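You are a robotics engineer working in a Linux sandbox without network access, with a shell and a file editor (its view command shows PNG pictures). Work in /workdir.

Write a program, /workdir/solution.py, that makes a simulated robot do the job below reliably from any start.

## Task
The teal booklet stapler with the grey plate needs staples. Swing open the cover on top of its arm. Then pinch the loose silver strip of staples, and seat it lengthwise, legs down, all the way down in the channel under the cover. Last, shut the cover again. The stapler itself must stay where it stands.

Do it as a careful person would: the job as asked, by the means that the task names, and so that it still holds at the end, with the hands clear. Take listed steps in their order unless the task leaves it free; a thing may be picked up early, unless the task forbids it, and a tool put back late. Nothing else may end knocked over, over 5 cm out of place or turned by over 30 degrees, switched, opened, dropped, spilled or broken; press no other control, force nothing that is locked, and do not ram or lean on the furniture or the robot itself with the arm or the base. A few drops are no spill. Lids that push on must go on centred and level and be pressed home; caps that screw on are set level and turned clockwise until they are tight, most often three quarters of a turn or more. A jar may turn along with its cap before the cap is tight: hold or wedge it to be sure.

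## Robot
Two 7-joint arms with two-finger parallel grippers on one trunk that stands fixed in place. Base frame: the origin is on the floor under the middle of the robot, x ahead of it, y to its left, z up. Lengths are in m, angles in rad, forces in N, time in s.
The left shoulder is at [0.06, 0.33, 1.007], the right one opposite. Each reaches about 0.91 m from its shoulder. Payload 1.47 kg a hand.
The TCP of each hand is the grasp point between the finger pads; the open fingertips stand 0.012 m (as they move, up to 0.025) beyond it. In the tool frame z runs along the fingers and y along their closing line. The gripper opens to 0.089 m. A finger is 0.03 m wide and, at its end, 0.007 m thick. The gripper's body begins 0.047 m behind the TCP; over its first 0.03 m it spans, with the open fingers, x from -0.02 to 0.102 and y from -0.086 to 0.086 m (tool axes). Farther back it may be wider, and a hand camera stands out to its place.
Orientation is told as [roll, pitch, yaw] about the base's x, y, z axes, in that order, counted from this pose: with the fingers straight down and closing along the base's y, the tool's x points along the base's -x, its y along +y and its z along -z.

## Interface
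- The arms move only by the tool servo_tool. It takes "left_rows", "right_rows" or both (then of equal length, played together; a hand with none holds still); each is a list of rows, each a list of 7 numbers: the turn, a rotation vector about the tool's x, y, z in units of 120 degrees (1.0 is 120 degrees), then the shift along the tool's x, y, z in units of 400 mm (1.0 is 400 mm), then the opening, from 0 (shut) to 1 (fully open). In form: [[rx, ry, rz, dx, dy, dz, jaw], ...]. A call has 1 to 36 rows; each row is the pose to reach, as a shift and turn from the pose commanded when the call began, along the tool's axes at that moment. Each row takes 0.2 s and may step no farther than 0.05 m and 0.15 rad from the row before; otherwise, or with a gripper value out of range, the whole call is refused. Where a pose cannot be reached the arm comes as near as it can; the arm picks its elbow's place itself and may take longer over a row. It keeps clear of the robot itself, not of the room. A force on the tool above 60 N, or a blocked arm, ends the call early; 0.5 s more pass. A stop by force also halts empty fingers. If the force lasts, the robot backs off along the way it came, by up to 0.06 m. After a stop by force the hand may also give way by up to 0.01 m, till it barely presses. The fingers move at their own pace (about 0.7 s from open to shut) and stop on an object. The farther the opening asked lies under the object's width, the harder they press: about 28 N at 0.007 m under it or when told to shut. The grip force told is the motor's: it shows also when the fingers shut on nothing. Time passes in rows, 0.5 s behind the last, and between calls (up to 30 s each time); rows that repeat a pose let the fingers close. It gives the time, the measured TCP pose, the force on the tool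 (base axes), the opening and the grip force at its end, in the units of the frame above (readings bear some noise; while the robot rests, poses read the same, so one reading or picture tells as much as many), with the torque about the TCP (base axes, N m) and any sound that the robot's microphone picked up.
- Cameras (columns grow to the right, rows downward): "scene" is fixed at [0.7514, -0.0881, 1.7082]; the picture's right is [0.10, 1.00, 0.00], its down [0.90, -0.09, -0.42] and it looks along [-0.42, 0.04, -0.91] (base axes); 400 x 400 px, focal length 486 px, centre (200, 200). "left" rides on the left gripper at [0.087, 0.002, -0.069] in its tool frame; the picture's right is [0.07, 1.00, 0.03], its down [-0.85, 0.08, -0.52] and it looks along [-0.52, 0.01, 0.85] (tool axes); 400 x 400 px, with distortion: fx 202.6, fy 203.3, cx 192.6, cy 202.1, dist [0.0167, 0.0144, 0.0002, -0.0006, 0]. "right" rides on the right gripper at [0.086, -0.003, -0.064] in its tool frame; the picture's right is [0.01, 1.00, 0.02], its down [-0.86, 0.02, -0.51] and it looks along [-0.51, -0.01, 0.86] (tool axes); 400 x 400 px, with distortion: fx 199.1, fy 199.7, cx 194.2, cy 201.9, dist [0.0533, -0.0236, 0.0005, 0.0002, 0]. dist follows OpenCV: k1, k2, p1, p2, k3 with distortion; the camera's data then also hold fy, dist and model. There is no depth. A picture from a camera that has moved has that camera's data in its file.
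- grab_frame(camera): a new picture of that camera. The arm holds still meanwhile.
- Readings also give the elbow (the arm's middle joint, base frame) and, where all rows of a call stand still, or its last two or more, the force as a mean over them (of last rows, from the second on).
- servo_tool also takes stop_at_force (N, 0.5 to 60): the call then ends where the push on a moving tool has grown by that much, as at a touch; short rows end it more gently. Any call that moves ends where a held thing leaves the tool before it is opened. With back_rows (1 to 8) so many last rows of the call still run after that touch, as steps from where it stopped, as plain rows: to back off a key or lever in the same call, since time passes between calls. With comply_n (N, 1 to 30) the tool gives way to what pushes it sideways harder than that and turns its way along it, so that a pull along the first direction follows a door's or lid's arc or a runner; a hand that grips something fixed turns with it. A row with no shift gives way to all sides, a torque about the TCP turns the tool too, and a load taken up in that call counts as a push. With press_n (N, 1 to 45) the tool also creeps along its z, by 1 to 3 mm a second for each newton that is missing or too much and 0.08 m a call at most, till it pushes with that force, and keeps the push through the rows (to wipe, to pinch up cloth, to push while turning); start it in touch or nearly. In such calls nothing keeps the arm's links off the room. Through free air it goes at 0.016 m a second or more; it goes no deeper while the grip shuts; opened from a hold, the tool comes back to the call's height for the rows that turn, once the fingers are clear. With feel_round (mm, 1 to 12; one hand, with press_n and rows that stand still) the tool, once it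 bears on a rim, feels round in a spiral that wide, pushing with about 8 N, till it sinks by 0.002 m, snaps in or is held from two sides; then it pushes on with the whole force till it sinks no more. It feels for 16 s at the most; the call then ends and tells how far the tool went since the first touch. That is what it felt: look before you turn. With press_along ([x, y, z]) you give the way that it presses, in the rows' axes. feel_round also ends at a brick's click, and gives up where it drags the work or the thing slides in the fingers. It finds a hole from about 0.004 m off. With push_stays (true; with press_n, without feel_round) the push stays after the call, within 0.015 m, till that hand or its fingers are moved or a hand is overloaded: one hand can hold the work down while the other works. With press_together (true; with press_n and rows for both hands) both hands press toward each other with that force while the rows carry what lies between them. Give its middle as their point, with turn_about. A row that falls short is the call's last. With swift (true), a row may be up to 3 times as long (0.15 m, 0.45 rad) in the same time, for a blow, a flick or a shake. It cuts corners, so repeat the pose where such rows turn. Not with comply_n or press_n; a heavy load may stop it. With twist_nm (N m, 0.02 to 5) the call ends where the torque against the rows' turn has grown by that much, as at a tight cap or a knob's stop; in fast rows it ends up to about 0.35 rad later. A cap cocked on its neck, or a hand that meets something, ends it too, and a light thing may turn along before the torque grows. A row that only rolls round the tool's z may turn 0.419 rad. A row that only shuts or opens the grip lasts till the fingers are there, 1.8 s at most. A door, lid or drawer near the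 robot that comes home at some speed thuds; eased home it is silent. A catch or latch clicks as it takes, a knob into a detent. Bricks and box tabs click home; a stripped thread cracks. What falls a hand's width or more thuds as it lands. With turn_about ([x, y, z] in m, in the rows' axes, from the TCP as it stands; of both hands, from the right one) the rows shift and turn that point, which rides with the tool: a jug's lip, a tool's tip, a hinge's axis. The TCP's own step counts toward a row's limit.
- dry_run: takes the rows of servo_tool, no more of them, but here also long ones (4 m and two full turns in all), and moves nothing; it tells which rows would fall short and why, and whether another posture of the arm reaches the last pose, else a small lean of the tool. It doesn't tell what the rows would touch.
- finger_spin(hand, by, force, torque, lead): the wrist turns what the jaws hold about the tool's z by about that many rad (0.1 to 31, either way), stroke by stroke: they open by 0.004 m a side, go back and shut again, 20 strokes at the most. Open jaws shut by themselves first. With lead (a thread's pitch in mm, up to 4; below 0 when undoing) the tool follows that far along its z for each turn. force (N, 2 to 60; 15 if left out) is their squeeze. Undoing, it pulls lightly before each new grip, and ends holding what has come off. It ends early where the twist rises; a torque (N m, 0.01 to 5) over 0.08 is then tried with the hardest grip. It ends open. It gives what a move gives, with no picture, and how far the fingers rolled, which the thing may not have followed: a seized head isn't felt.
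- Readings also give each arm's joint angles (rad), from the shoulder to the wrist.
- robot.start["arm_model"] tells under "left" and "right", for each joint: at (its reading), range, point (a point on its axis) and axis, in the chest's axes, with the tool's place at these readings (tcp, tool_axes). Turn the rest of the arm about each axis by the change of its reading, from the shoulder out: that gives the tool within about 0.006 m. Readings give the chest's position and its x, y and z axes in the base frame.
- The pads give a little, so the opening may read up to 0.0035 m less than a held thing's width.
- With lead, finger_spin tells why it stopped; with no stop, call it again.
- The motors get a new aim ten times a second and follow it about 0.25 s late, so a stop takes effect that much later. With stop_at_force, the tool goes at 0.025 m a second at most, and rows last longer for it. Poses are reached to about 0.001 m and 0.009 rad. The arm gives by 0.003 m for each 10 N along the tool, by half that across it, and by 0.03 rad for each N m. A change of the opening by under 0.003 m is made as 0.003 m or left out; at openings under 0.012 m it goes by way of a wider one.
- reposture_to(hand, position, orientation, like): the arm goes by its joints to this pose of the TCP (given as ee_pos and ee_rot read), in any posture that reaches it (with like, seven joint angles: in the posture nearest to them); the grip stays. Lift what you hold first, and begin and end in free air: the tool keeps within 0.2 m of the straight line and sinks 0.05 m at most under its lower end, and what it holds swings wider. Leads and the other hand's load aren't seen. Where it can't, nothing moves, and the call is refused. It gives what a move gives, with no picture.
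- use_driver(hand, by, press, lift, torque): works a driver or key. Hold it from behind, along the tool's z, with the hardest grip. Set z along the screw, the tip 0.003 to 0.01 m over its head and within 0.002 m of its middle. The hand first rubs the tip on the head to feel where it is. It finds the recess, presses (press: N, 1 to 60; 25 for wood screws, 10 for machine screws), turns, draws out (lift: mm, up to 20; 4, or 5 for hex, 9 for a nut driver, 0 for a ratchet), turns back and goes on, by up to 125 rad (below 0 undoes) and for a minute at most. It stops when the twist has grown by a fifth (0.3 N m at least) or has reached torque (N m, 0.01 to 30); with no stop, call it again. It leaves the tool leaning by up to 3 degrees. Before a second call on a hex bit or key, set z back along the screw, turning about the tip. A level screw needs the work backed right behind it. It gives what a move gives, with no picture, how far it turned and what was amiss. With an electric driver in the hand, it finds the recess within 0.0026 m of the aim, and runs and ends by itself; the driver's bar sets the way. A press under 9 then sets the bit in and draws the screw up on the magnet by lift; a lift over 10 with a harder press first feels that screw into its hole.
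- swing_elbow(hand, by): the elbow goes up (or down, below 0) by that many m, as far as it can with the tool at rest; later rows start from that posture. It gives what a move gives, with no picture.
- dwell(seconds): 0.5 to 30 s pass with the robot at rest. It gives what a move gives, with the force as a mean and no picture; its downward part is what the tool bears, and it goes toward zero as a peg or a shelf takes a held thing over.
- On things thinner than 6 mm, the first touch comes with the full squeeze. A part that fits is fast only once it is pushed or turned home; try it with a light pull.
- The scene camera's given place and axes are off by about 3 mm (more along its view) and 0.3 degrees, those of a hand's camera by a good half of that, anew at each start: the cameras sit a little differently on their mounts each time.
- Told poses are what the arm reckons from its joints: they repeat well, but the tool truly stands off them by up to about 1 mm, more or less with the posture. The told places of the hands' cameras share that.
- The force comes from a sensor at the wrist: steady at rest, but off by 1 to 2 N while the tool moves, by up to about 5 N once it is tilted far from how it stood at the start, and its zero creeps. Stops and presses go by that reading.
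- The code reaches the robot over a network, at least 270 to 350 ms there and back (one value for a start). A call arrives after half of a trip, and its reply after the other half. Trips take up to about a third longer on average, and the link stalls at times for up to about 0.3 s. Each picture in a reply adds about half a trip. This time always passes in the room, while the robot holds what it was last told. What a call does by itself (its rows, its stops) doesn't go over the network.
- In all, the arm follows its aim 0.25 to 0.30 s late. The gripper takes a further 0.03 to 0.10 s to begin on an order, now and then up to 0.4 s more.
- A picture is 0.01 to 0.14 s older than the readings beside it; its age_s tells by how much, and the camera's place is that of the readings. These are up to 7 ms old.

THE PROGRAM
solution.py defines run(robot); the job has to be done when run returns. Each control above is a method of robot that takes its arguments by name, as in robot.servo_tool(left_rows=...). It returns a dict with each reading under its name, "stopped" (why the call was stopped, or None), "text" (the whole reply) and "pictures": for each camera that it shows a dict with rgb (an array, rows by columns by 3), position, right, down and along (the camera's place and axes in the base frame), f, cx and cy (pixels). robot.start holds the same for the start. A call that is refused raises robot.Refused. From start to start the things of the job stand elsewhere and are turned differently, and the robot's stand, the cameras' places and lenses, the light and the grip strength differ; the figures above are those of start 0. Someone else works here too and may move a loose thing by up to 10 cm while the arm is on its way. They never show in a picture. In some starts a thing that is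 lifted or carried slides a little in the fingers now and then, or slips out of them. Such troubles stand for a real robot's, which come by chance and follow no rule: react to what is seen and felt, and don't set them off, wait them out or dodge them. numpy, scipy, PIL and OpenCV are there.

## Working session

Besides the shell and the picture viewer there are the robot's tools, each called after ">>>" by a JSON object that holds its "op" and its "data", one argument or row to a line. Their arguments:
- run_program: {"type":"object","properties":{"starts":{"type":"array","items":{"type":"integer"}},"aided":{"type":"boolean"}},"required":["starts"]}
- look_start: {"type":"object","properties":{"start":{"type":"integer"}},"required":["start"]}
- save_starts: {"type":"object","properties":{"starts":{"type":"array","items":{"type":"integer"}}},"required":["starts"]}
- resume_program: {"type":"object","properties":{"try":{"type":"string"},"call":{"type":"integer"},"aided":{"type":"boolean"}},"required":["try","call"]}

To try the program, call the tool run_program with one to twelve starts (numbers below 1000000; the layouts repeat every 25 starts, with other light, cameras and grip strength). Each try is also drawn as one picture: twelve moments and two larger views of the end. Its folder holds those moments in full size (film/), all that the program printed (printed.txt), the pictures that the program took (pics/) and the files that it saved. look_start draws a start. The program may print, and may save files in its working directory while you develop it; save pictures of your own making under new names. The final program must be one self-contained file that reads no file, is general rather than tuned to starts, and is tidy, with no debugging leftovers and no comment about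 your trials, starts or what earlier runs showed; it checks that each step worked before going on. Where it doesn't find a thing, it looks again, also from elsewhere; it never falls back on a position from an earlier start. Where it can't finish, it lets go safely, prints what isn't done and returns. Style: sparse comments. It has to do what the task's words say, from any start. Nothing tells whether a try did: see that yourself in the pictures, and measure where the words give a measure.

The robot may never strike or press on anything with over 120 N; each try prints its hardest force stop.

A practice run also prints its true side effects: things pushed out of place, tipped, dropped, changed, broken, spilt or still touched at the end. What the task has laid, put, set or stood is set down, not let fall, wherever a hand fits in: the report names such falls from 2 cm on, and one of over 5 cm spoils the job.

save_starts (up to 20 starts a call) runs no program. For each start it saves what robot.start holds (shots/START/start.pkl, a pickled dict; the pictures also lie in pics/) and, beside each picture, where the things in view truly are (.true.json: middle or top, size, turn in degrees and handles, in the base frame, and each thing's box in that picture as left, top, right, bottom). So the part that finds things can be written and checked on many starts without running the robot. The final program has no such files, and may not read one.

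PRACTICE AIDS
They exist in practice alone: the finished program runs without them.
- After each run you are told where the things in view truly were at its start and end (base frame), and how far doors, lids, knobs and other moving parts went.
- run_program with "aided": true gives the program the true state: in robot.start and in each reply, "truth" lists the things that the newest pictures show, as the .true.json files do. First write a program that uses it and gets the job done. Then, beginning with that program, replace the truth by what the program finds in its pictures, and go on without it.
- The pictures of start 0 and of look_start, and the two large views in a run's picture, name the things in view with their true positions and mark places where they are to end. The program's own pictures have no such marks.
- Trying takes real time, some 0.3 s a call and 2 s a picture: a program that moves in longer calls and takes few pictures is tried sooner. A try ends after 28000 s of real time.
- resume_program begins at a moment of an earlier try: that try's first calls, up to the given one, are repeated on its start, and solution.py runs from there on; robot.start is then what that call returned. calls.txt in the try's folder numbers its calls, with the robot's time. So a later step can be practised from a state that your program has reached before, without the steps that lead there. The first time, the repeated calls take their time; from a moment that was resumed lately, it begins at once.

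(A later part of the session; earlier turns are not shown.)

```bash
cd /workdir && ls && ls src dev && wc -l src/*.py && cat src/a_geom.py src/b_stapler.py
```

```text
dev
pics
runs
shots
solution.py
src
start0
dev:
all_left.png
all_right.png
all_scene.png
base.py
cal.py
crop.py
data.py
ex1.py
ex10.py
ex11.py
ex12.py
ex13.py
ex14.py
ex15.py
ex16.py
ex17.py
ex18.py
ex19.py
ex2.py
ex20.py
ex21.py
ex22.py
ex23.py
ex24.py
ex25.py
ex26.py
ex27.py
ex28.py
ex29.py
ex3.py
ex4.py
ex5.py
ex6.py
ex7.py
ex8.py
ex9.py
geo.py
head.py
lay.py
m.png
mid.py
mont.py
mounts.pkl
pk.py
plan.py
res.py
summ.py
summ2.py
t1.py
t2.py
t3.py
t4.py
t5.py
t6.py
t7.py
t8.py

src:
a_geom.py
b_stapler.py
c_table.py
d_strip.py
  130 src/a_geom.py
  154 src/b_stapler.py
  107 src/c_table.py
   93 src/d_strip.py
  484 total
"""Load the teal booklet stapler: open its cover, seat the strip of staples, shut the cover."""
import collections
import copy
import itertools

import cv2
import numpy as np
from scipy import ndimage, optimize
from scipy.spatial.transform import Rotation

X, Y, Z = np.eye(3)
DEG = np.pi / 180


# ---------------------------------------------------------------- geometry and pictures

def turn(axis, angle):
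    return Rotation.from_rotvec(np.multiply(axis, angle)).as_matrix()


def wrap(angle, period=2 * np.pi):
    return (angle + period / 2) % period - period / 2


def unit(v):
    return v / np.maximum(np.linalg.norm(v, axis=-1, keepdims=True), 1e-12)


def corners(low, high):
    return np.array(list(itertools.product(*zip(low, high))), float)


def tip_length(opening):
    """How far the fingertips stand beyond the TCP."""
    return np.interp(opening, [0.025, 0.045, 0.06, 0.089], [0.0255, 0.0242, 0.0216, 0.0125])


def sample(image, uv):
    """Bilinear lookup, zero outside the picture."""
    flat = uv.reshape(-1, 2).astype(np.float32)
    count = len(flat)
    padded = np.pad(flat, ((0, 1024 - count % 1024), (0, 0))).reshape(-1, 1024, 2)
    values = cv2.remap(image, padded, None, cv2.INTER_LINEAR)
    return values.reshape(-1, *image.shape[2:])[:count].reshape(*uv.shape[:-1], *image.shape[2:])


def chroma(rgb):
    logs = np.log(rgb + 6.0)
    return logs - logs.mean(-1, keepdims=True)


class View:
    """A picture of a hand's camera, with the fingers masked out."""

    def __init__(self, picture, hand):
        self.hand = hand.name
        self.rgb = np.asarray(picture["rgb"], np.float32)
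        self.tcp, self.tool, self.opening = hand.pos, hand.rot, hand.opening
        self.origin = np.array(picture["position"], float) + hand.rot @ hand.mount_error
        u, _, v = np.linalg.svd([picture["right"], picture["down"], picture["along"]])
        self.axes = u @ v
        self.focal = np.array([picture["f"], picture.get("fy", picture["f"])])
        self.centre = np.array([picture["cx"], picture["cy"]])
        self.dist = picture.get("dist", np.zeros(5))
        self.clear = self._clear_of_hand()

    def _clear_of_hand(self):
        hidden = np.ones(self.rgb.shape[:2], np.uint8)
        hidden[1:-1, 1:-1] = 0
        gap, tip = self.opening / 2, tip_length(self.opening)
        pad = corners((-0.015, gap, tip - 0.04), (0.015, gap + 0.007, tip))
        knuckle = corners((-0.011, gap + 0.003, tip - 0.055), (0.011, gap + 0.015, tip - 0.014))
        link = np.vstack([corners((-0.018, gap, tip - 0.06), (0.018, gap + 0.021, tip - 0.044)),
                          corners((-0.018, 0.012, -0.085), (0.018, 0.06, -0.06))])
        body = corners((0.02, 0.0, -0.07), (0.038, 0.06, -0.052))
        for part, side in itertools.product((pad, knuckle, link, body), (1, -1)):
            uv = self.project(self.tcp + (part * [1, side, 1]) @ self.tool.T, limit=np.inf)
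            cv2.fillConvexPoly(hidden, cv2.convexHull(np.round(uv).astype(np.int32)), 1)
        return 1.0 - cv2.dilate(hidden, np.ones((9, 9))).astype(np.float32)

    def project(self, points, limit=2.4):
        local = (points - self.origin) @ self.axes.T
        xy = local[..., :2] / np.maximum(local[..., 2:], 1e-3)
        x, y = xy[..., 0], xy[..., 1]
        outside = x * x + y * y > limit
        r2 = np.minimum(x * x + y * y, 2.4)
        k1, k2, p1, p2, k3 = self.dist
        gain = 1 + r2 * (k1 + r2 * (k2 + r2 * k3))
        bent = np.stack([x * gain + 2 * p1 * x * y + p2 * (r2 + 2 * x * x),
                         y * gain + 2 * p2 * x * y + p1 * (r2 + 2 * y * y)], -1)
        return np.where(outside[..., None], -999.0, bent * self.focal + self.centre)

    def colours(self, points):
        """The colours at these points, and which of the points are in sight."""
        uv = self.project(points)
        return sample(self.rgb, uv), sample(self.clear, uv) > 0.99


class Grid:
    """A level raster in the base frame."""

    def __init__(self, low, high, step):
        self.low, self.step = np.array(low, float), step
        self.xy = np.stack(np.meshgrid(*(np.arange(a, b, step) for a, b in zip(low, high)), indexing="ij"), -1)

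    def at(self, z):
        return np.dstack([self.xy, np.full(self.xy.shape[:2], z)])

    def lookup(self, raster, points):
        return sample(raster.astype(np.float32), ((points[..., :2] - self.low) / self.step)[..., ::-1])


def masked_median(values, seen):
    """Median over the first axis, counting only what is seen."""
    ordered = np.sort(np.where(seen, values, np.inf), axis=0)
    count = np.broadcast_to(seen, values.shape).sum(0)
    middle = np.stack([np.maximum(count - 1, 0) // 2, count // 2])
    return np.where(count > 0, np.take_along_axis(ordered, middle, 0).mean(0), 0.0)


def patch_kernel(patches, yaw, step):
    """A filter that averages over weighted rectangles (x0, x1, y0, y1, weight) turned by yaw."""
    reach = max(np.hypot(max(-p[0], p[1]), max(-p[2], p[3])) for p in patches)
    ticks = np.arange(-int(reach / step) - 1, int(reach / step) + 2) * step
    x, y = np.moveaxis(np.stack(np.meshgrid(ticks, ticks, indexing="ij"), -1) @ turn(Z, yaw)[:2, :2], -1, 0)
    kernel = np.zeros(x.shape, np.float32)
    for x0, x1, y0, y1, weight in patches:
        inside = np.clip(np.minimum.reduce([x - x0, x1 - x, y - y0, y1 - y]) / step + 0.5, 0, 1)
        kernel += weight * inside / inside.sum()
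    return kernel


# ---------------------------------------------------------------- the stapler

# Its frame has the origin on the cover's hinge and x toward the plate. The arm slopes up from there.
SLOPE = 11 * DEG
FOOT, PLATE_TOP, RIM, FLOOR = -0.048, -0.0375, -0.0072, -0.017
PLATE = (0.0875, 0.2475, -0.08, 0.08)
# Parts: what carries it, colour, low corner, high corner, radius of its edges.
PARTS = [
    ("base", "grey", (0.0875, -0.08, -0.0418), (0.2475, 0.08, PLATE_TOP), 0.001),
    ("base", "teal", (0.1106, -0.08, PLATE_TOP), (0.115, 0.08, -0.0313), 0.001),
    ("base", "teal", (-0.0125, -0.0222, -0.046), (0.0875, 0.0222, -0.038), 0.002),
    ("base", "teal", (-0.0097, 0.0176, -0.045), (0.0314, 0.0218, 0.0135), 0.001),
    ("base", "teal", (-0.0097, -0.0218, -0.045), (0.0314, -0.0176, 0.0135), 0.001),
    ("arm", "steel", (0.0, -0.012, -0.02), (0.145, 0.012, RIM), 0.001),
    ("cover", "teal", (0.0, -0.0155, -0.004), (0.155, 0.0155, 0.0065), 0.004),
]
# For each colour: the backgrounds that it stands out from, and the mix of red, green and blue that shows it.
CONTRASTS = {"teal": (["room", "grey"], [-1, 0.7, 0.3]), "grey": (["room"], [0, 0.1, 0.3]), "steel": ([], None)}


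def part_axes(pose):
    """A pose is the hinge's x, y, z, the heading and the cover's angle."""
    base = turn(Z, pose[3])
    return {"base": base, "arm": base @ turn(Y, -SLOPE), "cover": base @ turn(Y, -SLOPE - pose[4])}


def first_hit(pose, eye, points):
    """The index of the part that each ray meets first, or -1."""
    axes, depths = part_axes(pose), []
    for carrier, _, low, high, _ in PARTS:
        start, ray = (eye - pose[:3]) @ axes[carrier], unit(points - eye) @ axes[carrier] + 1e-12
        a, b = (low - start) / ray, (high - start) / ray
        enter, leave = np.minimum(a, b).max(-1), np.maximum(a, b).min(-1)
        depths.append(np.where((enter < leave) & (enter > 0), enter, np.inf))
    return np.where(np.isfinite(np.min(depths, 0)), np.argmin(depths, 0), -1)


def outline(pose, eye, index):
    """Points on a part's outline, with the edge's direction and its outward normal, in the carrier's axes."""
    carrier, _, low, high, radius = PARTS[index]
    low, high = np.add(low, radius), np.subtract(high, radius)
    eye = (eye - pose[:3]) @ part_axes(pose)[carrier]
    rows = [np.zeros((0, 3, 3))]
    for k, a, b in itertools.product(range(3), (-1, 1), (-1, 1)):
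        i, j = (k + 1) % 3, (k + 2) % 3
        ticks = np.arange(low[k] + 0.004, high[k] - 0.003, 0.003)
        points = np.zeros((len(ticks), 3))
        points[:, k], points[:, i], points[:, j] = ticks, (high if a > 0 else low)[i], (high if b > 0 else low)[j]
        if len(ticks):
            normal = unit(np.cross(np.eye(3)[k], points[0] - eye))
            normal *= np.sign(a * normal[i] + b * normal[j])
            if a * normal[i] > 0 and b * normal[j] > 0:
                rows.append(np.stack(np.broadcast_arrays(points + radius * normal, np.eye(3)[k], normal), 1))
    return np.concatenate(rows)


def find_edges(view, points, along, outward, weights, reach):
    """Look across each edge for the steepest fall of a colour mix: pixel found, normal, strength."""
    uv = view.project(points)
    tangent = unit(view.project(points + 1e-4 * along) - uv)
    normal = tangent[:, ::-1] * [1, -1]
    normal *= np.sign(np.sum(normal * (view.project(points + 1e-4 * outward) - uv), 1))[:, None]
    offsets = np.arange(-reach - 2, reach + 2.1, 0.5)
    line = uv[:, None] + offsets[:, None] * normal[:, None]
    rgb = np.mean([sample(view.rgb, line + s * tangent[:, None]) for s in (-1.2, 0, 1.2)], 0)
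    fall = -ndimage.gaussian_filter1d(rgb @ weights, 1.5, axis=1, order=1, mode="nearest") * 2
    best = np.argmax((fall * (1 - 0.5 * (offsets / reach) ** 2))[:, 4:-4], 1) + 4
    before, peak, after = (fall[np.arange(len(uv)), best + s] for s in (-1, 0, 1))
    shift = offsets[best] + 0.25 * (after - before) / np.maximum(2 * peak - before - after, 1e-6)
    good = (sample(view.clear, line).min(1) > 0.99) & (peak >= before) & (peak >= after)
    return uv + np.clip(shift, -reach, reach)[:, None] * normal, normal, np.where(good, peak, 0.0)


def match_outline(view, pose, reach):
    """Pair the visible outline of each part with edges in the picture."""
    axes, matches = part_axes(pose), []
    colours = np.array([part[1] for part in PARTS] + ["room"])
    for index, (carrier, colour, _, _, radius) in enumerate(PARTS):
        local = outline(pose, view.origin, index)
        points, along, outward = np.moveaxis(local @ axes[carrier].T, 1, 0)
        points = points + pose[:3]
        pixel = np.linalg.norm(points - view.origin, axis=1, keepdims=True) / view.focal[0]
        backgrounds, weights = CONTRASTS[colour]
        keep = (first_hit(pose, view.origin, points - 0.0012 * outward) == index) & view.colours(points)[1]
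        for gap in (0.3, 1.5, 3.0):
            beyond = points + (0.42 * radius + gap * pixel) * outward
            keep &= np.isin(colours[first_hit(pose, view.origin, beyond)], backgrounds)
        if keep.any():
            found = find_edges(view, points[keep], along[keep], outward[keep], weights, reach)
            matches.append((view, index, local[keep, 0], *found))
    return matches


def edge_errors(pose, matches):
    axes = part_axes(pose)
    return np.concatenate([np.sum((view.project(pose[:3] + local @ axes[PARTS[index][0]].T) - uv) * normal, 1)
                           for view, index, local, uv, normal, _ in matches])


def fit_stapler(views, guess, slack, reaches=(7, 5, 3, 2.5)):
    """Fit the model's outline to the pictures. Returns the pose and the share of the outline that agrees."""
    pose, agreement = np.array(guess, float), 0.0
    for reach in reaches:
        matches = [match for view in views for match in match_outline(view, pose, reach)]
        if not matches:
            return pose, 0.0
        trust = np.clip(np.concatenate([match[-1] for match in matches]) / 6 - 0.3, 0, 1)
        for width in np.array([1.0, 0.5, 0.3, 0.2, 0.2]) * reach:
            errors = edge_errors(pose, matches)
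            slopes = np.stack([edge_errors(pose + step, matches) - errors for step in 1e-5 * np.eye(5)], 1) / 1e-5
            weighted = slopes.T * (trust * (abs(errors) < 50) / (1 + (errors / width) ** 2) ** 2) / 10
            prior = np.diag(1 / np.square(slack))
            pose -= np.linalg.solve(weighted @ slopes + prior, weighted @ errors + prior @ (pose - guess))
        agreement = np.mean((trust > 0) & (abs(edge_errors(pose, matches)) < 1.5))
    return pose, agreement


def tealness(rgb):
    red, green, blue = np.moveaxis(chroma(rgb), -1, 0)
    return np.clip(np.minimum.reduce([green - red, blue - red + 0.1, green - blue + 0.3]) / 0.15, 0, 1)


def cover_angle(views, pose):
    """The angle at which the cover lies over the most teal."""
    spots = np.array(list(itertools.product(np.linspace(0.05, 0.152, 18), (-0.012, 0, 0.012), (-0.004, 0.004))))
    angles, scores = np.arange(0, 102) * DEG, []
    for angle in angles:
        points = pose[:3] + spots @ part_axes([*pose[:4], angle])["cover"].T
        values = np.concatenate([tealness(rgb[seen]) for rgb, seen in (view.colours(points) for view in views)])
        scores.append((values.sum() + 10) / (len(values) + 20))
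    return angles[np.argmax(ndimage.gaussian_filter1d(scores, 1.0, mode="nearest"))]


def mount_offset(views):
    """How far the camera sits from its told place (tool axes), judged by where it sees its own finger pads."""
    view = copy.copy(views[0])
    view.rgb, view.clear = np.mean([v.rgb for v in views], 0), np.ones_like(view.clear)
    gap, tip = view.opening / 2, tip_length(view.opening)
    edges = [((-0.01, gap, tip - 0.0015), (0.01, gap, tip - 0.0015), (0, -1, 1)),
             ((-0.0145, gap, tip - 0.022), (-0.0145, gap, tip - 0.005), (-1, -1, 0)),
             ((0.015, gap + 0.0075, tip - 0.009), (0.015, gap + 0.0075, tip - 0.003), (1, 1, 0)),
             ((0.0145, gap + 0.0035, tip - 0.001), (0.0145, gap + 0.0055, tip - 0.001), (1, 0, 1))]
    local = np.array([np.array([point, unit(np.subtract(end, start)), outward]) * [1, side, 1]
                      for start, end, outward in edges for side in (1, -1) for point in np.linspace(start, end, 8)])
    points, along, outward = np.moveaxis(local @ view.tool.T, 1, 0)
    uv, normal, strength = find_edges(view, view.tcp + points, along, outward, [-0.3, -0.4, -0.3], 8)

    def errors(offset):
        miss = np.sum((view.project(view.tcp + points - view.tool @ offset) - uv) * normal, 1)
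        return np.r_[miss * np.clip(strength / 8, 0, 1), offset / 0.002]

    return optimize.least_squares(errors, np.zeros(3), loss="soft_l1", x_scale=0.001).x
```

```bash
cd /workdir && cat src/c_table.py src/d_strip.py
```

```text
# ---------------------------------------------------------------- the table and what stands on it

AREA = (0.25, -0.65), (0.95, 0.65)


def top_views(views, points):
    rgb, seen = zip(*(view.colours(points) for view in views))
    return np.array(rgb), np.array(seen)


def table_height(views):
    """The level at which the pictures agree best."""
    grid = Grid((0.42, -0.3), (0.78, 0.3), 0.004)

    def disagreement(z):
        rgb, seen = top_views(views, grid.at(z))
        logs = np.log(rgb.sum(-1) + 20)
        detail = logs - ndimage.uniform_filter(logs, (1, 7, 7))
        seen = ndimage.minimum_filter(seen, (1, 7, 7))
        seen &= seen.sum(0) > 1
        return np.minimum(abs(detail - (detail * seen).sum(0) / np.maximum(seen.sum(0), 1)), 0.1)[seen].mean()

    rough = min(np.arange(0.70, 0.92, 0.005), key=disagreement)
    return min(rough + np.arange(-0.004, 0.0041, 0.001), key=disagreement)


def stapler_guesses(views, table, count=3):
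    """Poses where a pale square has something teal behind it."""
    grid = Grid(*AREA, 0.005)
    rgb, seen = top_views(views, grid.at(table + PLATE_TOP - FOOT))
    top = masked_median(rgb, seen[..., None]).astype(np.float32)
    pale = np.log(top.min(-1) + 10)
    pale = np.clip((pale - np.median(pale[seen.sum(0) > 2])) / 0.4, 0, 1)
    teal = ((tealness(rgb) * seen).sum(0) / np.maximum(seen.sum(0), 1)).astype(np.float32)
    square = [(-0.03, 0.09, -0.075, 0.075, 1), (0.102, 0.12, -0.08, 0.08, -0.2),
              (-0.06, 0.1, 0.085, 0.1, -0.2), (-0.06, 0.1, -0.1, -0.085, -0.2),
              (-0.085, -0.067, 0.03, 0.08, -0.1), (-0.085, -0.067, -0.08, -0.03, -0.1)]
    bar = [(-0.16, -0.065, -0.02, 0.02, 1), (-0.16, 0.0, 0.05, 0.08, -0.3), (-0.16, 0.0, -0.08, -0.05, -0.3)]
    yaws = np.arange(-180, 180, 4) * DEG
    scores = np.array([cv2.filter2D(pale, -1, patch_kernel(square, yaw, grid.step))
                       + cv2.filter2D(teal, -1, patch_kernel(bar, yaw, grid.step)) for yaw in yaws])
    for _ in range(count):
        k, i, j = np.unravel_index(np.argmax(scores), scores.shape)
        scores[:, np.linalg.norm(grid.xy - grid.xy[i, j], axis=-1) < 0.06] = -1
        yield np.array([*(grid.xy[i, j] - 0.15 * turn(Z, yaws[k])[:2, 0]), table - FOOT, yaws[k], 0.0])


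class Table:
    """The table's level, its colour and the plate's in each camera, and how high things stand on it."""

    def __init__(self, views, stapler):
        self.z = stapler[2] + FOOT
        self.wood, self.grey = {}, {}
        around = Grid(stapler[:2] - [0.0, 0.3], stapler[:2] + [0.25, 0.3], 0.005).at(self.z)
        plate = stapler[:3] + Grid((0.13, -0.07), (0.24, 0.07), 0.005).at(PLATE_TOP) @ turn(Z, stapler[3]).T
        for hand in {view.hand for view in views}:
            for colours, points in ((self.wood, around), (self.grey, plate)):
                rgb, seen = top_views([view for view in views if view.hand == hand], points)
                colours[hand] = np.median(rgb[seen], 0) if seen.any() else np.full(3, 200.0)
        self.grid = Grid(*AREA, 0.01)
        self.heights = self._relief(views)

    def greyness(self, view, rgb):
        """Colour as a step from wood (0) to grey (1), and how far it lies off that line."""
        wood = chroma(self.wood[view.hand])
        span = chroma(self.grey[view.hand]) - wood
        tint = (chroma(rgb) - wood) / np.linalg.norm(span)
        return tint @ unit(span), np.linalg.norm(np.cross(tint, unit(span)), axis=-1)

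    def _relief(self, views):
        """Stereo between the pictures; a spot counts where several of them find it raised."""
        plan = Grid(np.subtract(AREA[0], 0.1), np.add(AREA[1], 0.1), 0.005)
        rgb, seen = top_views(views, plan.at(self.z))
        woods = np.array([self.wood[view.hand] for view in views], np.float32)[:, None, None]
        looks = 2 * (chroma(rgb) - chroma(woods)) + np.log((rgb + 20) / (woods + 20))
        looks -= 0.6 * ndimage.uniform_filter(looks * seen[..., None], (1, 9, 9, 1))
        looks = np.concatenate([looks, seen[..., None]], -1).astype(np.float32)
        levels = np.r_[-self.z, -0.65, -0.5, -0.35, -0.2, -0.1, np.arange(0, 0.285, 0.01)]
        support = np.zeros((len(levels), *self.grid.xy.shape[:2]), int)
        eyes = np.array([view.origin - [*plan.low, self.z] for view in views])

        def mismatch(own, others, level):
            total, weight = 0.0, 1e-6
            for other in others:
                mine, theirs = 1 - level / eyes[[own, other], 2]
                shift = (eyes[own] * (1 - mine) - eyes[other] * (1 - theirs))[1::-1] / plan.step
                moved = cv2.warpAffine(looks[other], np.c_[np.eye(2) * mine, shift] / theirs, seen.shape[:0:-1],
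                                       flags=cv2.INTER_LINEAR | cv2.WARP_INVERSE_MAP)
                both = ((moved[..., 3] > 0.99) & seen[own]).astype(np.float32)
                miss = cv2.transform(cv2.absdiff(moved, looks[own]), np.array([[1, 1, 1, 0]]) / 3)
                total, weight = total + np.minimum(miss, 0.4) * both, weight + both
            total, weight = cv2.blur(total, (7, 7)), cv2.blur(weight, (7, 7))
            return np.where(weight > 1.7, total / weight, float(level != 0))

        for own, eye in enumerate(eyes):
            others = np.argsort(np.linalg.norm(eyes - eye, axis=1))[1:6]
            costs = np.array([mismatch(own, others, level) for level in levels])
            best = costs.argmin(0)
            raised = costs.min(0) < np.minimum(0.75 * costs[levels <= 0].min(0) - 0.012, 0.25)
            raised &= seen[own] & (best < len(levels) - 1)
            xy = eye[:2] + (plan.xy[raised] - plan.low - eye[:2]) * (1 - levels[best[raised], None] / eye[2])
            cells = np.c_[best[raised], (xy + plan.low - self.grid.low) / self.grid.step]
            counts = np.histogramdd(cells, [np.arange(n + 1) - 0.5 for n in support.shape])[0]
            support += ndimage.uniform_filter(counts, 3) * 27 > 4.5
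        return ((support > 2) * np.maximum(levels, 0)[:, None, None]).max(0)


# ---------------------------------------------------------------- the strip of staples

LENGTH, WIDTH, HEIGHT = 0.052, 0.013, 0.006
Strip = collections.namedtuple("Strip", "score foot yaw")


def best_places(rate, grid, z, count):
    """The places and headings that a function of the heading rates best."""
    yaws = np.arange(0, 180, 4) * DEG
    best, heading = np.full(grid.xy.shape[:2], -1.0), np.zeros(grid.xy.shape[:2])
    for yaw in yaws:
        score = rate(yaw)
        heading[score > best] = yaw
        best = np.maximum(best, score)
    found = []
    for _ in range(count):
        cell = np.unravel_index(np.argmax(best), best.shape)
        found.append(Strip(best[cell], np.array([*grid.xy[cell], z]), heading[cell]))
        best[np.linalg.norm(grid.xy - grid.xy[cell], axis=-1) < 0.05] = -1
    return found


def patch_means(image, patches, yaw, step):
    image = image.astype(np.float32)
    return np.array([cv2.filter2D(image, -1, patch_kernel([(*patch, 1)], yaw, step)) for patch in patches])


def over_stapler(pose, xy, margin=0.0):
    """Which points lie over the plate, and which over the base or the arm."""
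    x, y = np.moveaxis((xy - pose[:2]) @ turn(Z, pose[3])[:2, :2], -1, 0)
    plate = (x > PLATE[0] - margin) & (x < PLATE[1] + margin) & (abs(y) < PLATE[3] + margin)
    return plate, (x > -0.013 - margin) & (x < 0.155 + margin) & (abs(y) < 0.022 + margin)


def strips_from_afar(views, table, stapler, count=4):
    """Small grey bars on bare wood, the likeliest first."""
    grid = Grid((0.33, -0.55), (0.88, 0.6), 0.002)
    rgb, seen = top_views(views, grid.at(table.z + HEIGHT))
    grey, off = (masked_median(np.array(a), seen) for a in zip(*map(table.greyness, views, rgb)))
    silver = np.clip(np.minimum(grey, 2.6 - grey) - 2 * np.maximum(off - 0.45, 0), -0.2, 1)
    silver[np.any(over_stapler(stapler, grid.xy, 0.003), 0)] = -1
    strange = np.minimum(np.maximum(grey, off - 0.3), 1.5)
    a, b = LENGTH / 2, WIDTH / 2
    inner = [(0.002 - a, 0, -0.0045, 0.0045), (0, a - 0.002, -0.0045, 0.0045)]
    outer = [(-a, a, b + 0.002, b + 0.008), (-a, a, -b - 0.008, -b - 0.002),
             (a + 0.002, a + 0.01, -b, b), (-a - 0.01, -a - 0.002, -b, b)]

    def rate(yaw):
        around = patch_means(strange, outer, yaw, grid.step)
        return patch_means(silver, inner, yaw, grid.step).min(0) - 0.5 * around.max(0) - 0.5 * around.mean(0)

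    return best_places(rate, grid, table.z, count)


def strip_outline(view, table, grid, z, size, allowed, on_wood):
    """The plain patch that is edged all round like the top of the strip, lying at level z."""
    rgb, seen = view.colours(grid.at(z + size[1]))
    looks = np.log(rgb + 12) + 2 * chroma(rgb)
    slopes = np.stack([ndimage.gaussian_filter(looks, (0.9, 0.9, 0), order) for order in ((1, 0, 0), (0, 1, 0))], -1)
    seen = ndimage.binary_erosion(seen, iterations=3)
    busy = np.where(seen, np.tanh(np.linalg.norm(slopes, axis=(-1, -2)) / 0.1), 0.7)
    grey, off = table.greyness(view, rgb)
    a, b, rim = LENGTH / 2, size[0] / 2, 0.0008
    core = [(0.004 - a, a - 0.004, -max(b - 0.0035, rim), max(b - 0.0035, rim))]
    sides = [(x0, x1, y - rim, y + rim) for y in (-b, b) for x0, x1 in ((0.001 - a, 0), (0, a - 0.001))]
    ends = [(x - rim, x + rim, 0.001 - b, b - 0.001) for x in (-a, a)]
    beside = [(-a, a, y - 0.002, y + 0.002) for y in (-b - 0.005, b + 0.005)]

    def rate(yaw):
        along, across = np.moveaxis(np.linalg.norm(slopes @ turn(Z, yaw)[:2, :2], axis=-2), -1, 0)
        edges = np.concatenate([patch_means(np.where(seen, np.tanh((p - q) / 0.05), 0.3), patches, yaw, grid.step)
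                                for p, q, patches in ((across, along, sides), (along, across, ends))])
        score = 0.5 * edges.min(0) + 0.5 * edges.mean(0) - 0.5 * patch_means(busy, core, yaw, grid.step)[0]
        score -= patch_means(np.clip(np.maximum(off - 0.7, grey - 2.2), 0, 0.5), core, yaw, grid.step)[0]
        if on_wood:
            inside, *around = patch_means(grey, core + beside, yaw, grid.step)
            score -= np.clip(0.35 - inside + np.min(around, 0), 0, 0.3)
        return np.where(allowed, score, -1)

    return best_places(rate, grid, z, 1)[0]


def strip_from_near(view, table, stapler, centre, radius):
    """The best match within a radius: flat or on its side, on the table or on the plate."""
    grid = Grid(centre[:2] - radius - 0.035, centre[:2] + radius + 0.035, 0.001)
    near = np.linalg.norm(grid.xy - centre[:2], axis=-1) < radius
    plate, base = over_stapler(stapler, grid.xy)
    floors = [(table.z, near & ~plate & ~base, True), (table.z + PLATE_TOP - FOOT, near & plate & ~base, False)]
    found = [strip_outline(view, table, grid, z, size, allowed, on_wood)
             for z, allowed, on_wood in floors if allowed.any() for size in ((WIDTH, HEIGHT), (HEIGHT, WIDTH))]
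    return max(found + [Strip(-1.0, centre, 0.0)], key=lambda strip: strip.score)
```

```bash
cd /workdir && cat dev/base.py dev/head.py dev/mid.py; cat solution.py
```

```text
import pickle
import numpy as np
import cv2
from scipy.spatial.transform import Rotation as Rot
np.set_printoptions(suppress=True, precision=4, linewidth=200)

R0 = np.diag([-1.0, 1.0, -1.0])
UP = np.array([0.0, 0.0, 1.0])
Y = np.array([0.0, 1.0, 0.0])

def rot(axis, ang):
    return Rot.from_rotvec(np.asarray(axis, float) / np.linalg.norm(axis) * ang).as_matrix()

class Hand:
    def __init__(s, robot, name):
        s.robot, s.name = robot, name
        s.jaw = min(1.0, robot.start[name + '_opening'] / 0.0889)
        s.shoulder = np.array([0.06, 0.33 if name == 'left' else -0.33, 1.007])
        s.read(robot.start)
        s.cp, s.cR = s.p.copy(), s.R.copy()
    def margin(s, p, R):
        d = p - 0.247 * R[:, 2] - s.shoulder
        a = d @ R[:, 2]
        return 0.649 - np.hypot(a, np.linalg.norm(d - a * R[:, 2]) - 0.076)
    def read(s, r):
        s.last = r
        s.p = np.array(r[s.name + '_ee_pos'], float)
        s.R = Rot.from_euler('xyz', r[s.name + '_ee_rot']).as_matrix() @ R0
        s.f = np.array(r[s.name + '_wrist_force'], float)
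        s.tq = np.array(r[s.name + '_ft_torque'], float)
        s.opening = r[s.name + '_opening']
    def rows(s, poses):
        out = []
        for p, R, jaw in poses:
            rv = Rot.from_matrix(s.cR.T @ R).as_rotvec() / np.radians(120)
            out.append([*map(float, rv), *map(float, s.cR.T @ (p - s.cp) / 0.4), float(jaw)])
        return out
    def play(s, poses, tag='', **kw):
        for i in range(0, len(poses), 36):
            part = poses[i:i + 36]
            r = s.robot.servo_tool(**{s.name + '_rows': s.rows(part)}, **kw)
            s.read(r)
            s.cp, s.cR, s.jaw = part[-1]
            s.log(r, tag)
            if r['stopped'] or 'out of reach' in r['text']:
                pass
                s.cp, s.cR = s.p.copy(), s.R.copy()
                break
        return r
    def log(s, r, tag=''):
        print(tag, s.name[0], 't', r['time'], 'p', s.p, 'e', np.round((s.p - s.cp) * 1000, 1), 're', np.round(Rot.from_matrix(s.R @ s.cR.T).as_rotvec(), 3), 'f', s.f, 'tq', s.tq, 'op', s.opening, r[s.name + '_gripper_force'], 'm %.3f' % s.margin(s.p, s.R))
        for l in r['text'].split('\n'):
            if not l.startswith(('time', 'left_', 'right_', 'chest', 'left joints', 'right joints')):
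                print('    TEXT', l)
    def line(s, p, R=None, jaw=None, step=0.04, turn=0.13, start=None):
        p0, Ra = start if start else (s.cp, s.cR)
        R = Ra if R is None else R
        jaw = s.jaw if jaw is None else jaw
        p = np.asarray(p, float)
        rv = Rot.from_matrix(R @ Ra.T).as_rotvec()
        n = max(1, int(np.ceil(max(np.linalg.norm(p - p0) / step, np.linalg.norm(rv) / turn))))
        return [(p0 + (p - p0) * k / n, Rot.from_rotvec(rv * k / n).as_matrix() @ Ra, jaw) for k in range(1, n + 1)]
    def go(s, p, R=None, jaw=None, step=0.04, turn=0.13, **kw):
        return s.play(s.line(p, R, jaw, step, turn), **kw)
    def grip(s, w, **kw):
        return s.play([(s.cp, s.cR, w / 0.0889)], **kw)
    def snap(s, tag, cam=None):
        r = s.robot.grab_frame(camera=cam or s.name)
        pickle.dump(dict(r=r, p=s.p, R=s.R, op=s.opening), open(tag + '.pkl', 'wb'))
        return r

def truth(r):
    return {t['name']: t for t in r['truth']}

RB = np.diag([1.0, -1.0, -1.0])
D = np.radians
def ori(psi, tau): return rot(UP, psi) @ rot(Y, -tau) @ RB
def wrap(a): return (a + np.pi) % (2 * np.pi) - np.pi
def path(h, p, psi, tau, jaw=None, n=None, step=0.04):
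    p = np.asarray(p, float); jaw = h.jaw if jaw is None else jaw
    n = n or max(1, int(np.ceil(max(np.linalg.norm(p - h.cp) / step, np.hypot(psi - h.psi, tau - h.tau) / 0.125))))
    out = [(h.cp + (p - h.cp) * k / n, ori(h.psi + (psi - h.psi) * k / n, h.tau + (tau - h.tau) * k / n), jaw) for k in range(1, n + 1)]
    h.psi, h.tau = psi, tau
    return out
def mv(h, p, psi=None, tau=None, jaw=None, step=0.04, **kw):
    return h.play(path(h, p, h.psi if psi is None else psi, h.tau if tau is None else tau, jaw, step=step), **kw)
def both(robot, L, H, a, b, n):
    A, B = path(L, *a, n=n), path(H, *b, n=n)
    r = robot.servo_tool(left_rows=L.rows(A), right_rows=H.rows(B))
    for h, P in ((L, A), (H, B)):
        h.read(r); h.cp, h.cR, h.jaw = P[-1]; h.log(r, 'both')


import sys
def run(robot):
    out = sys.stdout; sys.stdout = open('log.txt', 'w')
    try: main(robot, out)
    finally: sys.stdout.close(); sys.stdout = out
def main(robot, out):
    T = truth(robot.start)
    L, H = Hand(robot, 'left'), Hand(robot, 'right')
    L.psi, H.psi, L.tau, H.tau = -np.pi, np.pi, 0, 0
    def snap(h, tag, cam=None):
        r = h.snap(tag, cam); T.update(truth(r)); return r
    both(robot, L, H, ([0.40, 0.19, 1.15], -np.pi, 0), ([0.40, -0.21, 1.15], np.pi, 0), 7)
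    both(robot, L, H, ([0.52, 0.19, 1.15], 0, D(20)), ([0.52, -0.21, 1.15], 0, D(20)), 24)
    snap(L, 'a'); snap(H, 'b')
    c = T['stapler cover']
    piv = np.array(c['pivot']); h = np.array(c['handles'][0])
    yaw = np.arctan2(*(h - piv)[1::-1]); S = rot(UP, yaw); a0 = D(c['now']); inc = D(11)
    Q = S @ rot(Y, -inc)

    park = {L: [0.36, 0.42, 1.16], H: [0.36, -0.42, 1.16]}
    def at(a, back=0.0):
        tau = D(35) + max(0, a - D(55)) * 0.75
        R = ori(yaw, tau)
        return piv + S @ rot(Y, -a - inc) @ [0.135, 0, 0] - (back + 0.017) * R[:, 2], R, tau
    def swing(a, b, dn=0.06, **kw):
        n = max(2, int(abs(b - a) / dn) + 1)
        r = H.play([(*at(x)[:2], H.jaw) for x in np.linspace(a, b, n + 1)[1:]] + [(*at(b)[:2], H.jaw)] * 2, tag='sw%.1f' % np.degrees(b), **kw)
        H.tau = at(b)[2]; return r
    RH = rot(S[:, 0], -D(22)) @ ori(yaw + D(15), 0)
    q = piv + S @ [0.17, 0.045, -0.037] - 0.0257 * RH[:, 2]
    def hold():
        L.go(q + S @ [-0.08, 0.06, 0.26], RH, jaw=0); L.go(q + 0.015 * UP)
        L.go(q - 0.015 * UP, step=0.002, stop_at_force=3, tag='holdtouch'); L.go(L.cp - 0.007 * UP, step=0.002, tag='hold')
    def unhold():
        L.go(q + 0.03 * UP); L.go(q + S @ [-0.08, 0.06, 0.26]); L.go(park[L], ori(0, 0)); L.psi = L.tau = 0
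    mv(H, park[H], 0, D(20)); hold()
    mv(H, piv + S @ [0.0, -0.03, 0.28], yaw, D(35))
    mv(H, at(a0, 0.04)[0], yaw, at(a0)[2], jaw=0.52)
    mv(H, at(a0)[0], step=0.015); H.grip(0.026, tag='grip')
    a = a0; fs = []
    if a0 < 0.02:
        for b in D(np.arange(0.7, 12, 0.7)):
            r = swing(a, b); a = b; fs.append(float(H.f[2]))
            if 'click' in r['text'] or H.f[2] > min(fs) + 2: break
    swing(a, D(96))
    print('hold', L.f, 'catch', fs, 'hinge', H.f, file=out)
    H.grip(0.05); mv(H, at(D(96), 0.04)[0])
    mv(H, H.cp + 0.12 * UP); mv(H, park[H], 0, 0)
    unhold()
    P = L
    def clear(p):
        return min([np.linalg.norm(np.subtract(t['centre'], p)[:2]) - 0.5 * max(t['size'][:2]) for n, t in T.items() if 'stapl' not in n and 'foot_top_z' in t and t['size'][2] > 0.05] + [0.12])
    hs = [0.27, 0.08, 0.012]; it = 0
    while hs:
        hh = hs.pop(0)
        st = T['strip of staples']; sc = np.array(st['centre']); table = st['foot_top_z'][0]
        az = np.arctan2(*(sc - P.shoulder)[1::-1])
        opts = [az + wrap(D(st['yaw'] + k) - az) for k in (0, 180)]
        psi = max(opts, key=lambda q: clear(sc + rot(UP, q) @ [0.09, 0, 0]) - 0.015 * abs(q - az) - (abs(q - az) > 2.6)) if it == 0 else min(opts, key=lambda q: abs(q - P.psi))
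        tip = np.array([*sc[:2], table + hh + 0.0257])
        while P.margin(tip, ori(psi, 0)) < 0.008: tip -= rot(UP, az) @ [0.005, 0, 0]
        mv(P, tip, psi, 0, jaw=1.0 if hh > 0.02 else 0.36); snap(P, 'p%d' % it); it += 1
        if np.linalg.norm(T['strip of staples']['centre'] - sc) > 0.003:
            mv(P, [*P.cp[:2], max(P.cp[2], table + 0.1)]); hs = [0.08, 0.012]; print('moved', hh, file=out)
    mv(P, P.cp - 0.03 * UP, step=0.0015, stop_at_force=2, tag='touch')
    mv(P, P.cp + 0.0025 * UP)
    P.grip(0.008, tag='grip')
    mv(P, P.cp + 0.025 * UP, step=0.01); snap(P, 'ph')
    R = ori(yaw, inc)
    over = lambda hh, x=0.108: np.array(T['stapler cover']['pivot']) + Q @ [x, 0, -0.007] - (hh + 0.0257) * R[:, 2]
    blocked = min(clear(P.cp + (over(0) - P.cp) * s) for s in np.linspace(0, 1, 20)) < 0.115
    z = table + (0.22 if blocked else 0.125)
    mv(P, [*P.cp[:2], z], tag='up')
    mv(P, [*over(0.05)[:2], z], yaw, inc + D(5), tag='carry')
    if P.opening < 0.0115: print('lost', file=out); return
    mv(P, over(0.03), yaw, inc); snap(P, 'h1')
    def pos(r):
        t = truth(r).get('strip of staples'); return t and int(np.round(Q.T @ np.subtract(t['centre'], T['stapler cover']['pivot']) * 1000)[0])
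    dry = lambda: pos(robot.dry_run(left_rows=[[0, 0, 0, 0, 0, 0, 0.5]]))
import pickle
import numpy as np
import cv2
from scipy.spatial.transform import Rotation as Rot
np.set_printoptions(suppress=True, precision=4, linewidth=200)

R0 = np.diag([-1.0, 1.0, -1.0])
UP = np.array([0.0, 0.0, 1.0])
Y = np.array([0.0, 1.0, 0.0])

def rot(axis, ang):
    return Rot.from_rotvec(np.asarray(axis, float) / np.linalg.norm(axis) * ang).as_matrix()

class Hand:
    def __init__(s, robot, name):
        s.robot, s.name = robot, name
        s.jaw = min(1.0, robot.start[name + '_opening'] / 0.0889)
        s.shoulder = np.array([0.06, 0.33 if name == 'left' else -0.33, 1.007])
        s.read(robot.start)
        s.cp, s.cR = s.p.copy(), s.R.copy()
    def margin(s, p, R):
        d = p - 0.247 * R[:, 2] - s.shoulder
        a = d @ R[:, 2]
        return 0.649 - np.hypot(a, np.linalg.norm(d - a * R[:, 2]) - 0.076)
    def read(s, r):
        s.last = r
        s.p = np.array(r[s.name + '_ee_pos'], float)
        s.R = Rot.from_euler('xyz', r[s.name + '_ee_rot']).as_matrix() @ R0
        s.f = np.array(r[s.name + '_wrist_force'], float)
        s.tq = np.array(r[s.name + '_ft_torque'], float)
        s.opening = r[s.name + '_opening']
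    def rows(s, poses):
        out = []
        for p, R, jaw in poses:
            rv = Rot.from_matrix(s.cR.T @ R).as_rotvec() / np.radians(120)
            out.append([*map(float, rv), *map(float, s.cR.T @ (p - s.cp) / 0.4), float(jaw)])
        return out
    def play(s, poses, tag='', **kw):
        for i in range(0, len(poses), 36):
            part = poses[i:i + 36]
            r = s.robot.servo_tool(**{s.name + '_rows': s.rows(part)}, **kw)
            s.read(r)
            s.cp, s.cR, s.jaw = part[-1]
            s.log(r, tag)
            if r['stopped'] or 'out of reach' in r['text']:
                pass
                s.cp, s.cR = s.p.copy(), s.R.copy()
                break
        return r
    def log(s, r, tag=''):
        print(tag, s.name[0], 't', r['time'], 'p', s.p, 'e', np.round((s.p - s.cp) * 1000, 1), 're', np.round(Rot.from_matrix(s.R @ s.cR.T).as_rotvec(), 3), 'f', s.f, 'tq', s.tq, 'op', s.opening, r[s.name + '_gripper_force'], 'm %.3f' % s.margin(s.p, s.R))
        for l in r['text'].split('\n'):
            if not l.startswith(('time', 'left_', 'right_', 'chest', 'left joints', 'right joints')):
                print('    TEXT', l)
    def line(s, p, R=None, jaw=None, step=0.04, turn=0.13, start=None):
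        p0, Ra = start if start else (s.cp, s.cR)
        R = Ra if R is None else R
        jaw = s.jaw if jaw is None else jaw
        p = np.asarray(p, float)
        rv = Rot.from_matrix(R @ Ra.T).as_rotvec()
        n = max(1, int(np.ceil(max(np.linalg.norm(p - p0) / step, np.linalg.norm(rv) / turn))))
        return [(p0 + (p - p0) * k / n, Rot.from_rotvec(rv * k / n).as_matrix() @ Ra, jaw) for k in range(1, n + 1)]
    def go(s, p, R=None, jaw=None, step=0.04, turn=0.13, **kw):
        return s.play(s.line(p, R, jaw, step, turn), **kw)
    def grip(s, w, **kw):
        return s.play([(s.cp, s.cR, w / 0.0889)], **kw)
    def snap(s, tag, cam=None):
        r = s.robot.grab_frame(camera=cam or s.name)
        pickle.dump(dict(r=r, p=s.p, R=s.R, op=s.opening), open(tag + '.pkl', 'wb'))
        return r

def truth(r):
    return {t['name']: t for t in r['truth']}

RB = np.diag([1.0, -1.0, -1.0])
D = np.radians
def ori(psi, tau): return rot(UP, psi) @ rot(Y, -tau) @ RB
def wrap(a): return (a + np.pi) % (2 * np.pi) - np.pi
def path(h, p, psi, tau, jaw=None, n=None, step=0.04):
    p = np.asarray(p, float); jaw = h.jaw if jaw is None else jaw
    n = n or max(1, int(np.ceil(max(np.linalg.norm(p - h.cp) / step, np.hypot(psi - h.psi, tau - h.tau) / 0.125))))
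    out = [(h.cp + (p - h.cp) * k / n, ori(h.psi + (psi - h.psi) * k / n, h.tau + (tau - h.tau) * k / n), jaw) for k in range(1, n + 1)]
    h.psi, h.tau = psi, tau
    return out
def mv(h, p, psi=None, tau=None, jaw=None, step=0.04, **kw):
    return h.play(path(h, p, h.psi if psi is None else psi, h.tau if tau is None else tau, jaw, step=step), **kw)
def both(robot, L, H, a, b, n):
    A, B = path(L, *a, n=n), path(H, *b, n=n)
    r = robot.servo_tool(left_rows=L.rows(A), right_rows=H.rows(B))
    for h, P in ((L, A), (H, B)):
        h.read(r); h.cp, h.cR, h.jaw = P[-1]; h.log(r, 'both')


import sys
def run(robot):
    out = sys.stdout; sys.stdout = open('log.txt', 'w')
    try: main(robot, out)
    finally: sys.stdout.close(); sys.stdout = out
def main(robot, out):
    T = truth(robot.start)
    L, H = Hand(robot, 'left'), Hand(robot, 'right')
    L.psi, H.psi, L.tau, H.tau = -np.pi, np.pi, 0, 0
    def snap(h, tag, cam=None):
        r = h.snap(tag, cam); T.update(truth(r)); return r
    both(robot, L, H, ([0.40, 0.19, 1.15], -np.pi, 0), ([0.40, -0.21, 1.15], np.pi, 0), 7)
    both(robot, L, H, ([0.52, 0.19, 1.15], 0, D(20)), ([0.52, -0.21, 1.15], 0, D(20)), 24)
    snap(L, 'a'); snap(H, 'b')
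    c = T['stapler cover']
    piv = np.array(c['pivot']); h = np.array(c['handles'][0])
    yaw = np.arctan2(*(h - piv)[1::-1]); S = rot(UP, yaw); a0 = D(c['now']); inc = D(11)
    Q = S @ rot(Y, -inc)

def run(robot):
    L, H = Hand(robot, 'left'), Hand(robot, 'right')
    Hand.log = lambda s, r, tag='': print(r['text'][:200]) if r['stopped'] or 'out of reach' in r['text'] else None
    L.psi, H.psi, L.tau, H.tau = -np.pi, np.pi, 0, 0
    both(robot, L, H, ([0.40, 0.21, 1.17], -np.pi, 0), ([0.40, -0.21, 1.17], np.pi, 0), 7)
    both(robot, L, H, ([0.42, 0.35, 1.18], 0, D(30)), ([0.42, -0.07, 1.18], 0, D(30)), 24)
    k = 0
    for i, x in enumerate((0.42, 0.52, 0.62)):
        for y in (0.35, 0.21, 0.07)[::1 - 2 * (i % 2)]:
            both(robot, L, H, ([x, y, 1.18], 0, D(30)), ([x, y - 0.42, 1.18], 0, D(30)), 4)
            L.snap('svl%02d' % k); H.snap('svr%02d' % k); k += 1
    both(robot, L, H, ([0.3, 0.6, 1.25], D(90), D(10)), ([0.3, -0.6, 1.25], -D(90), D(10)), 16)
```

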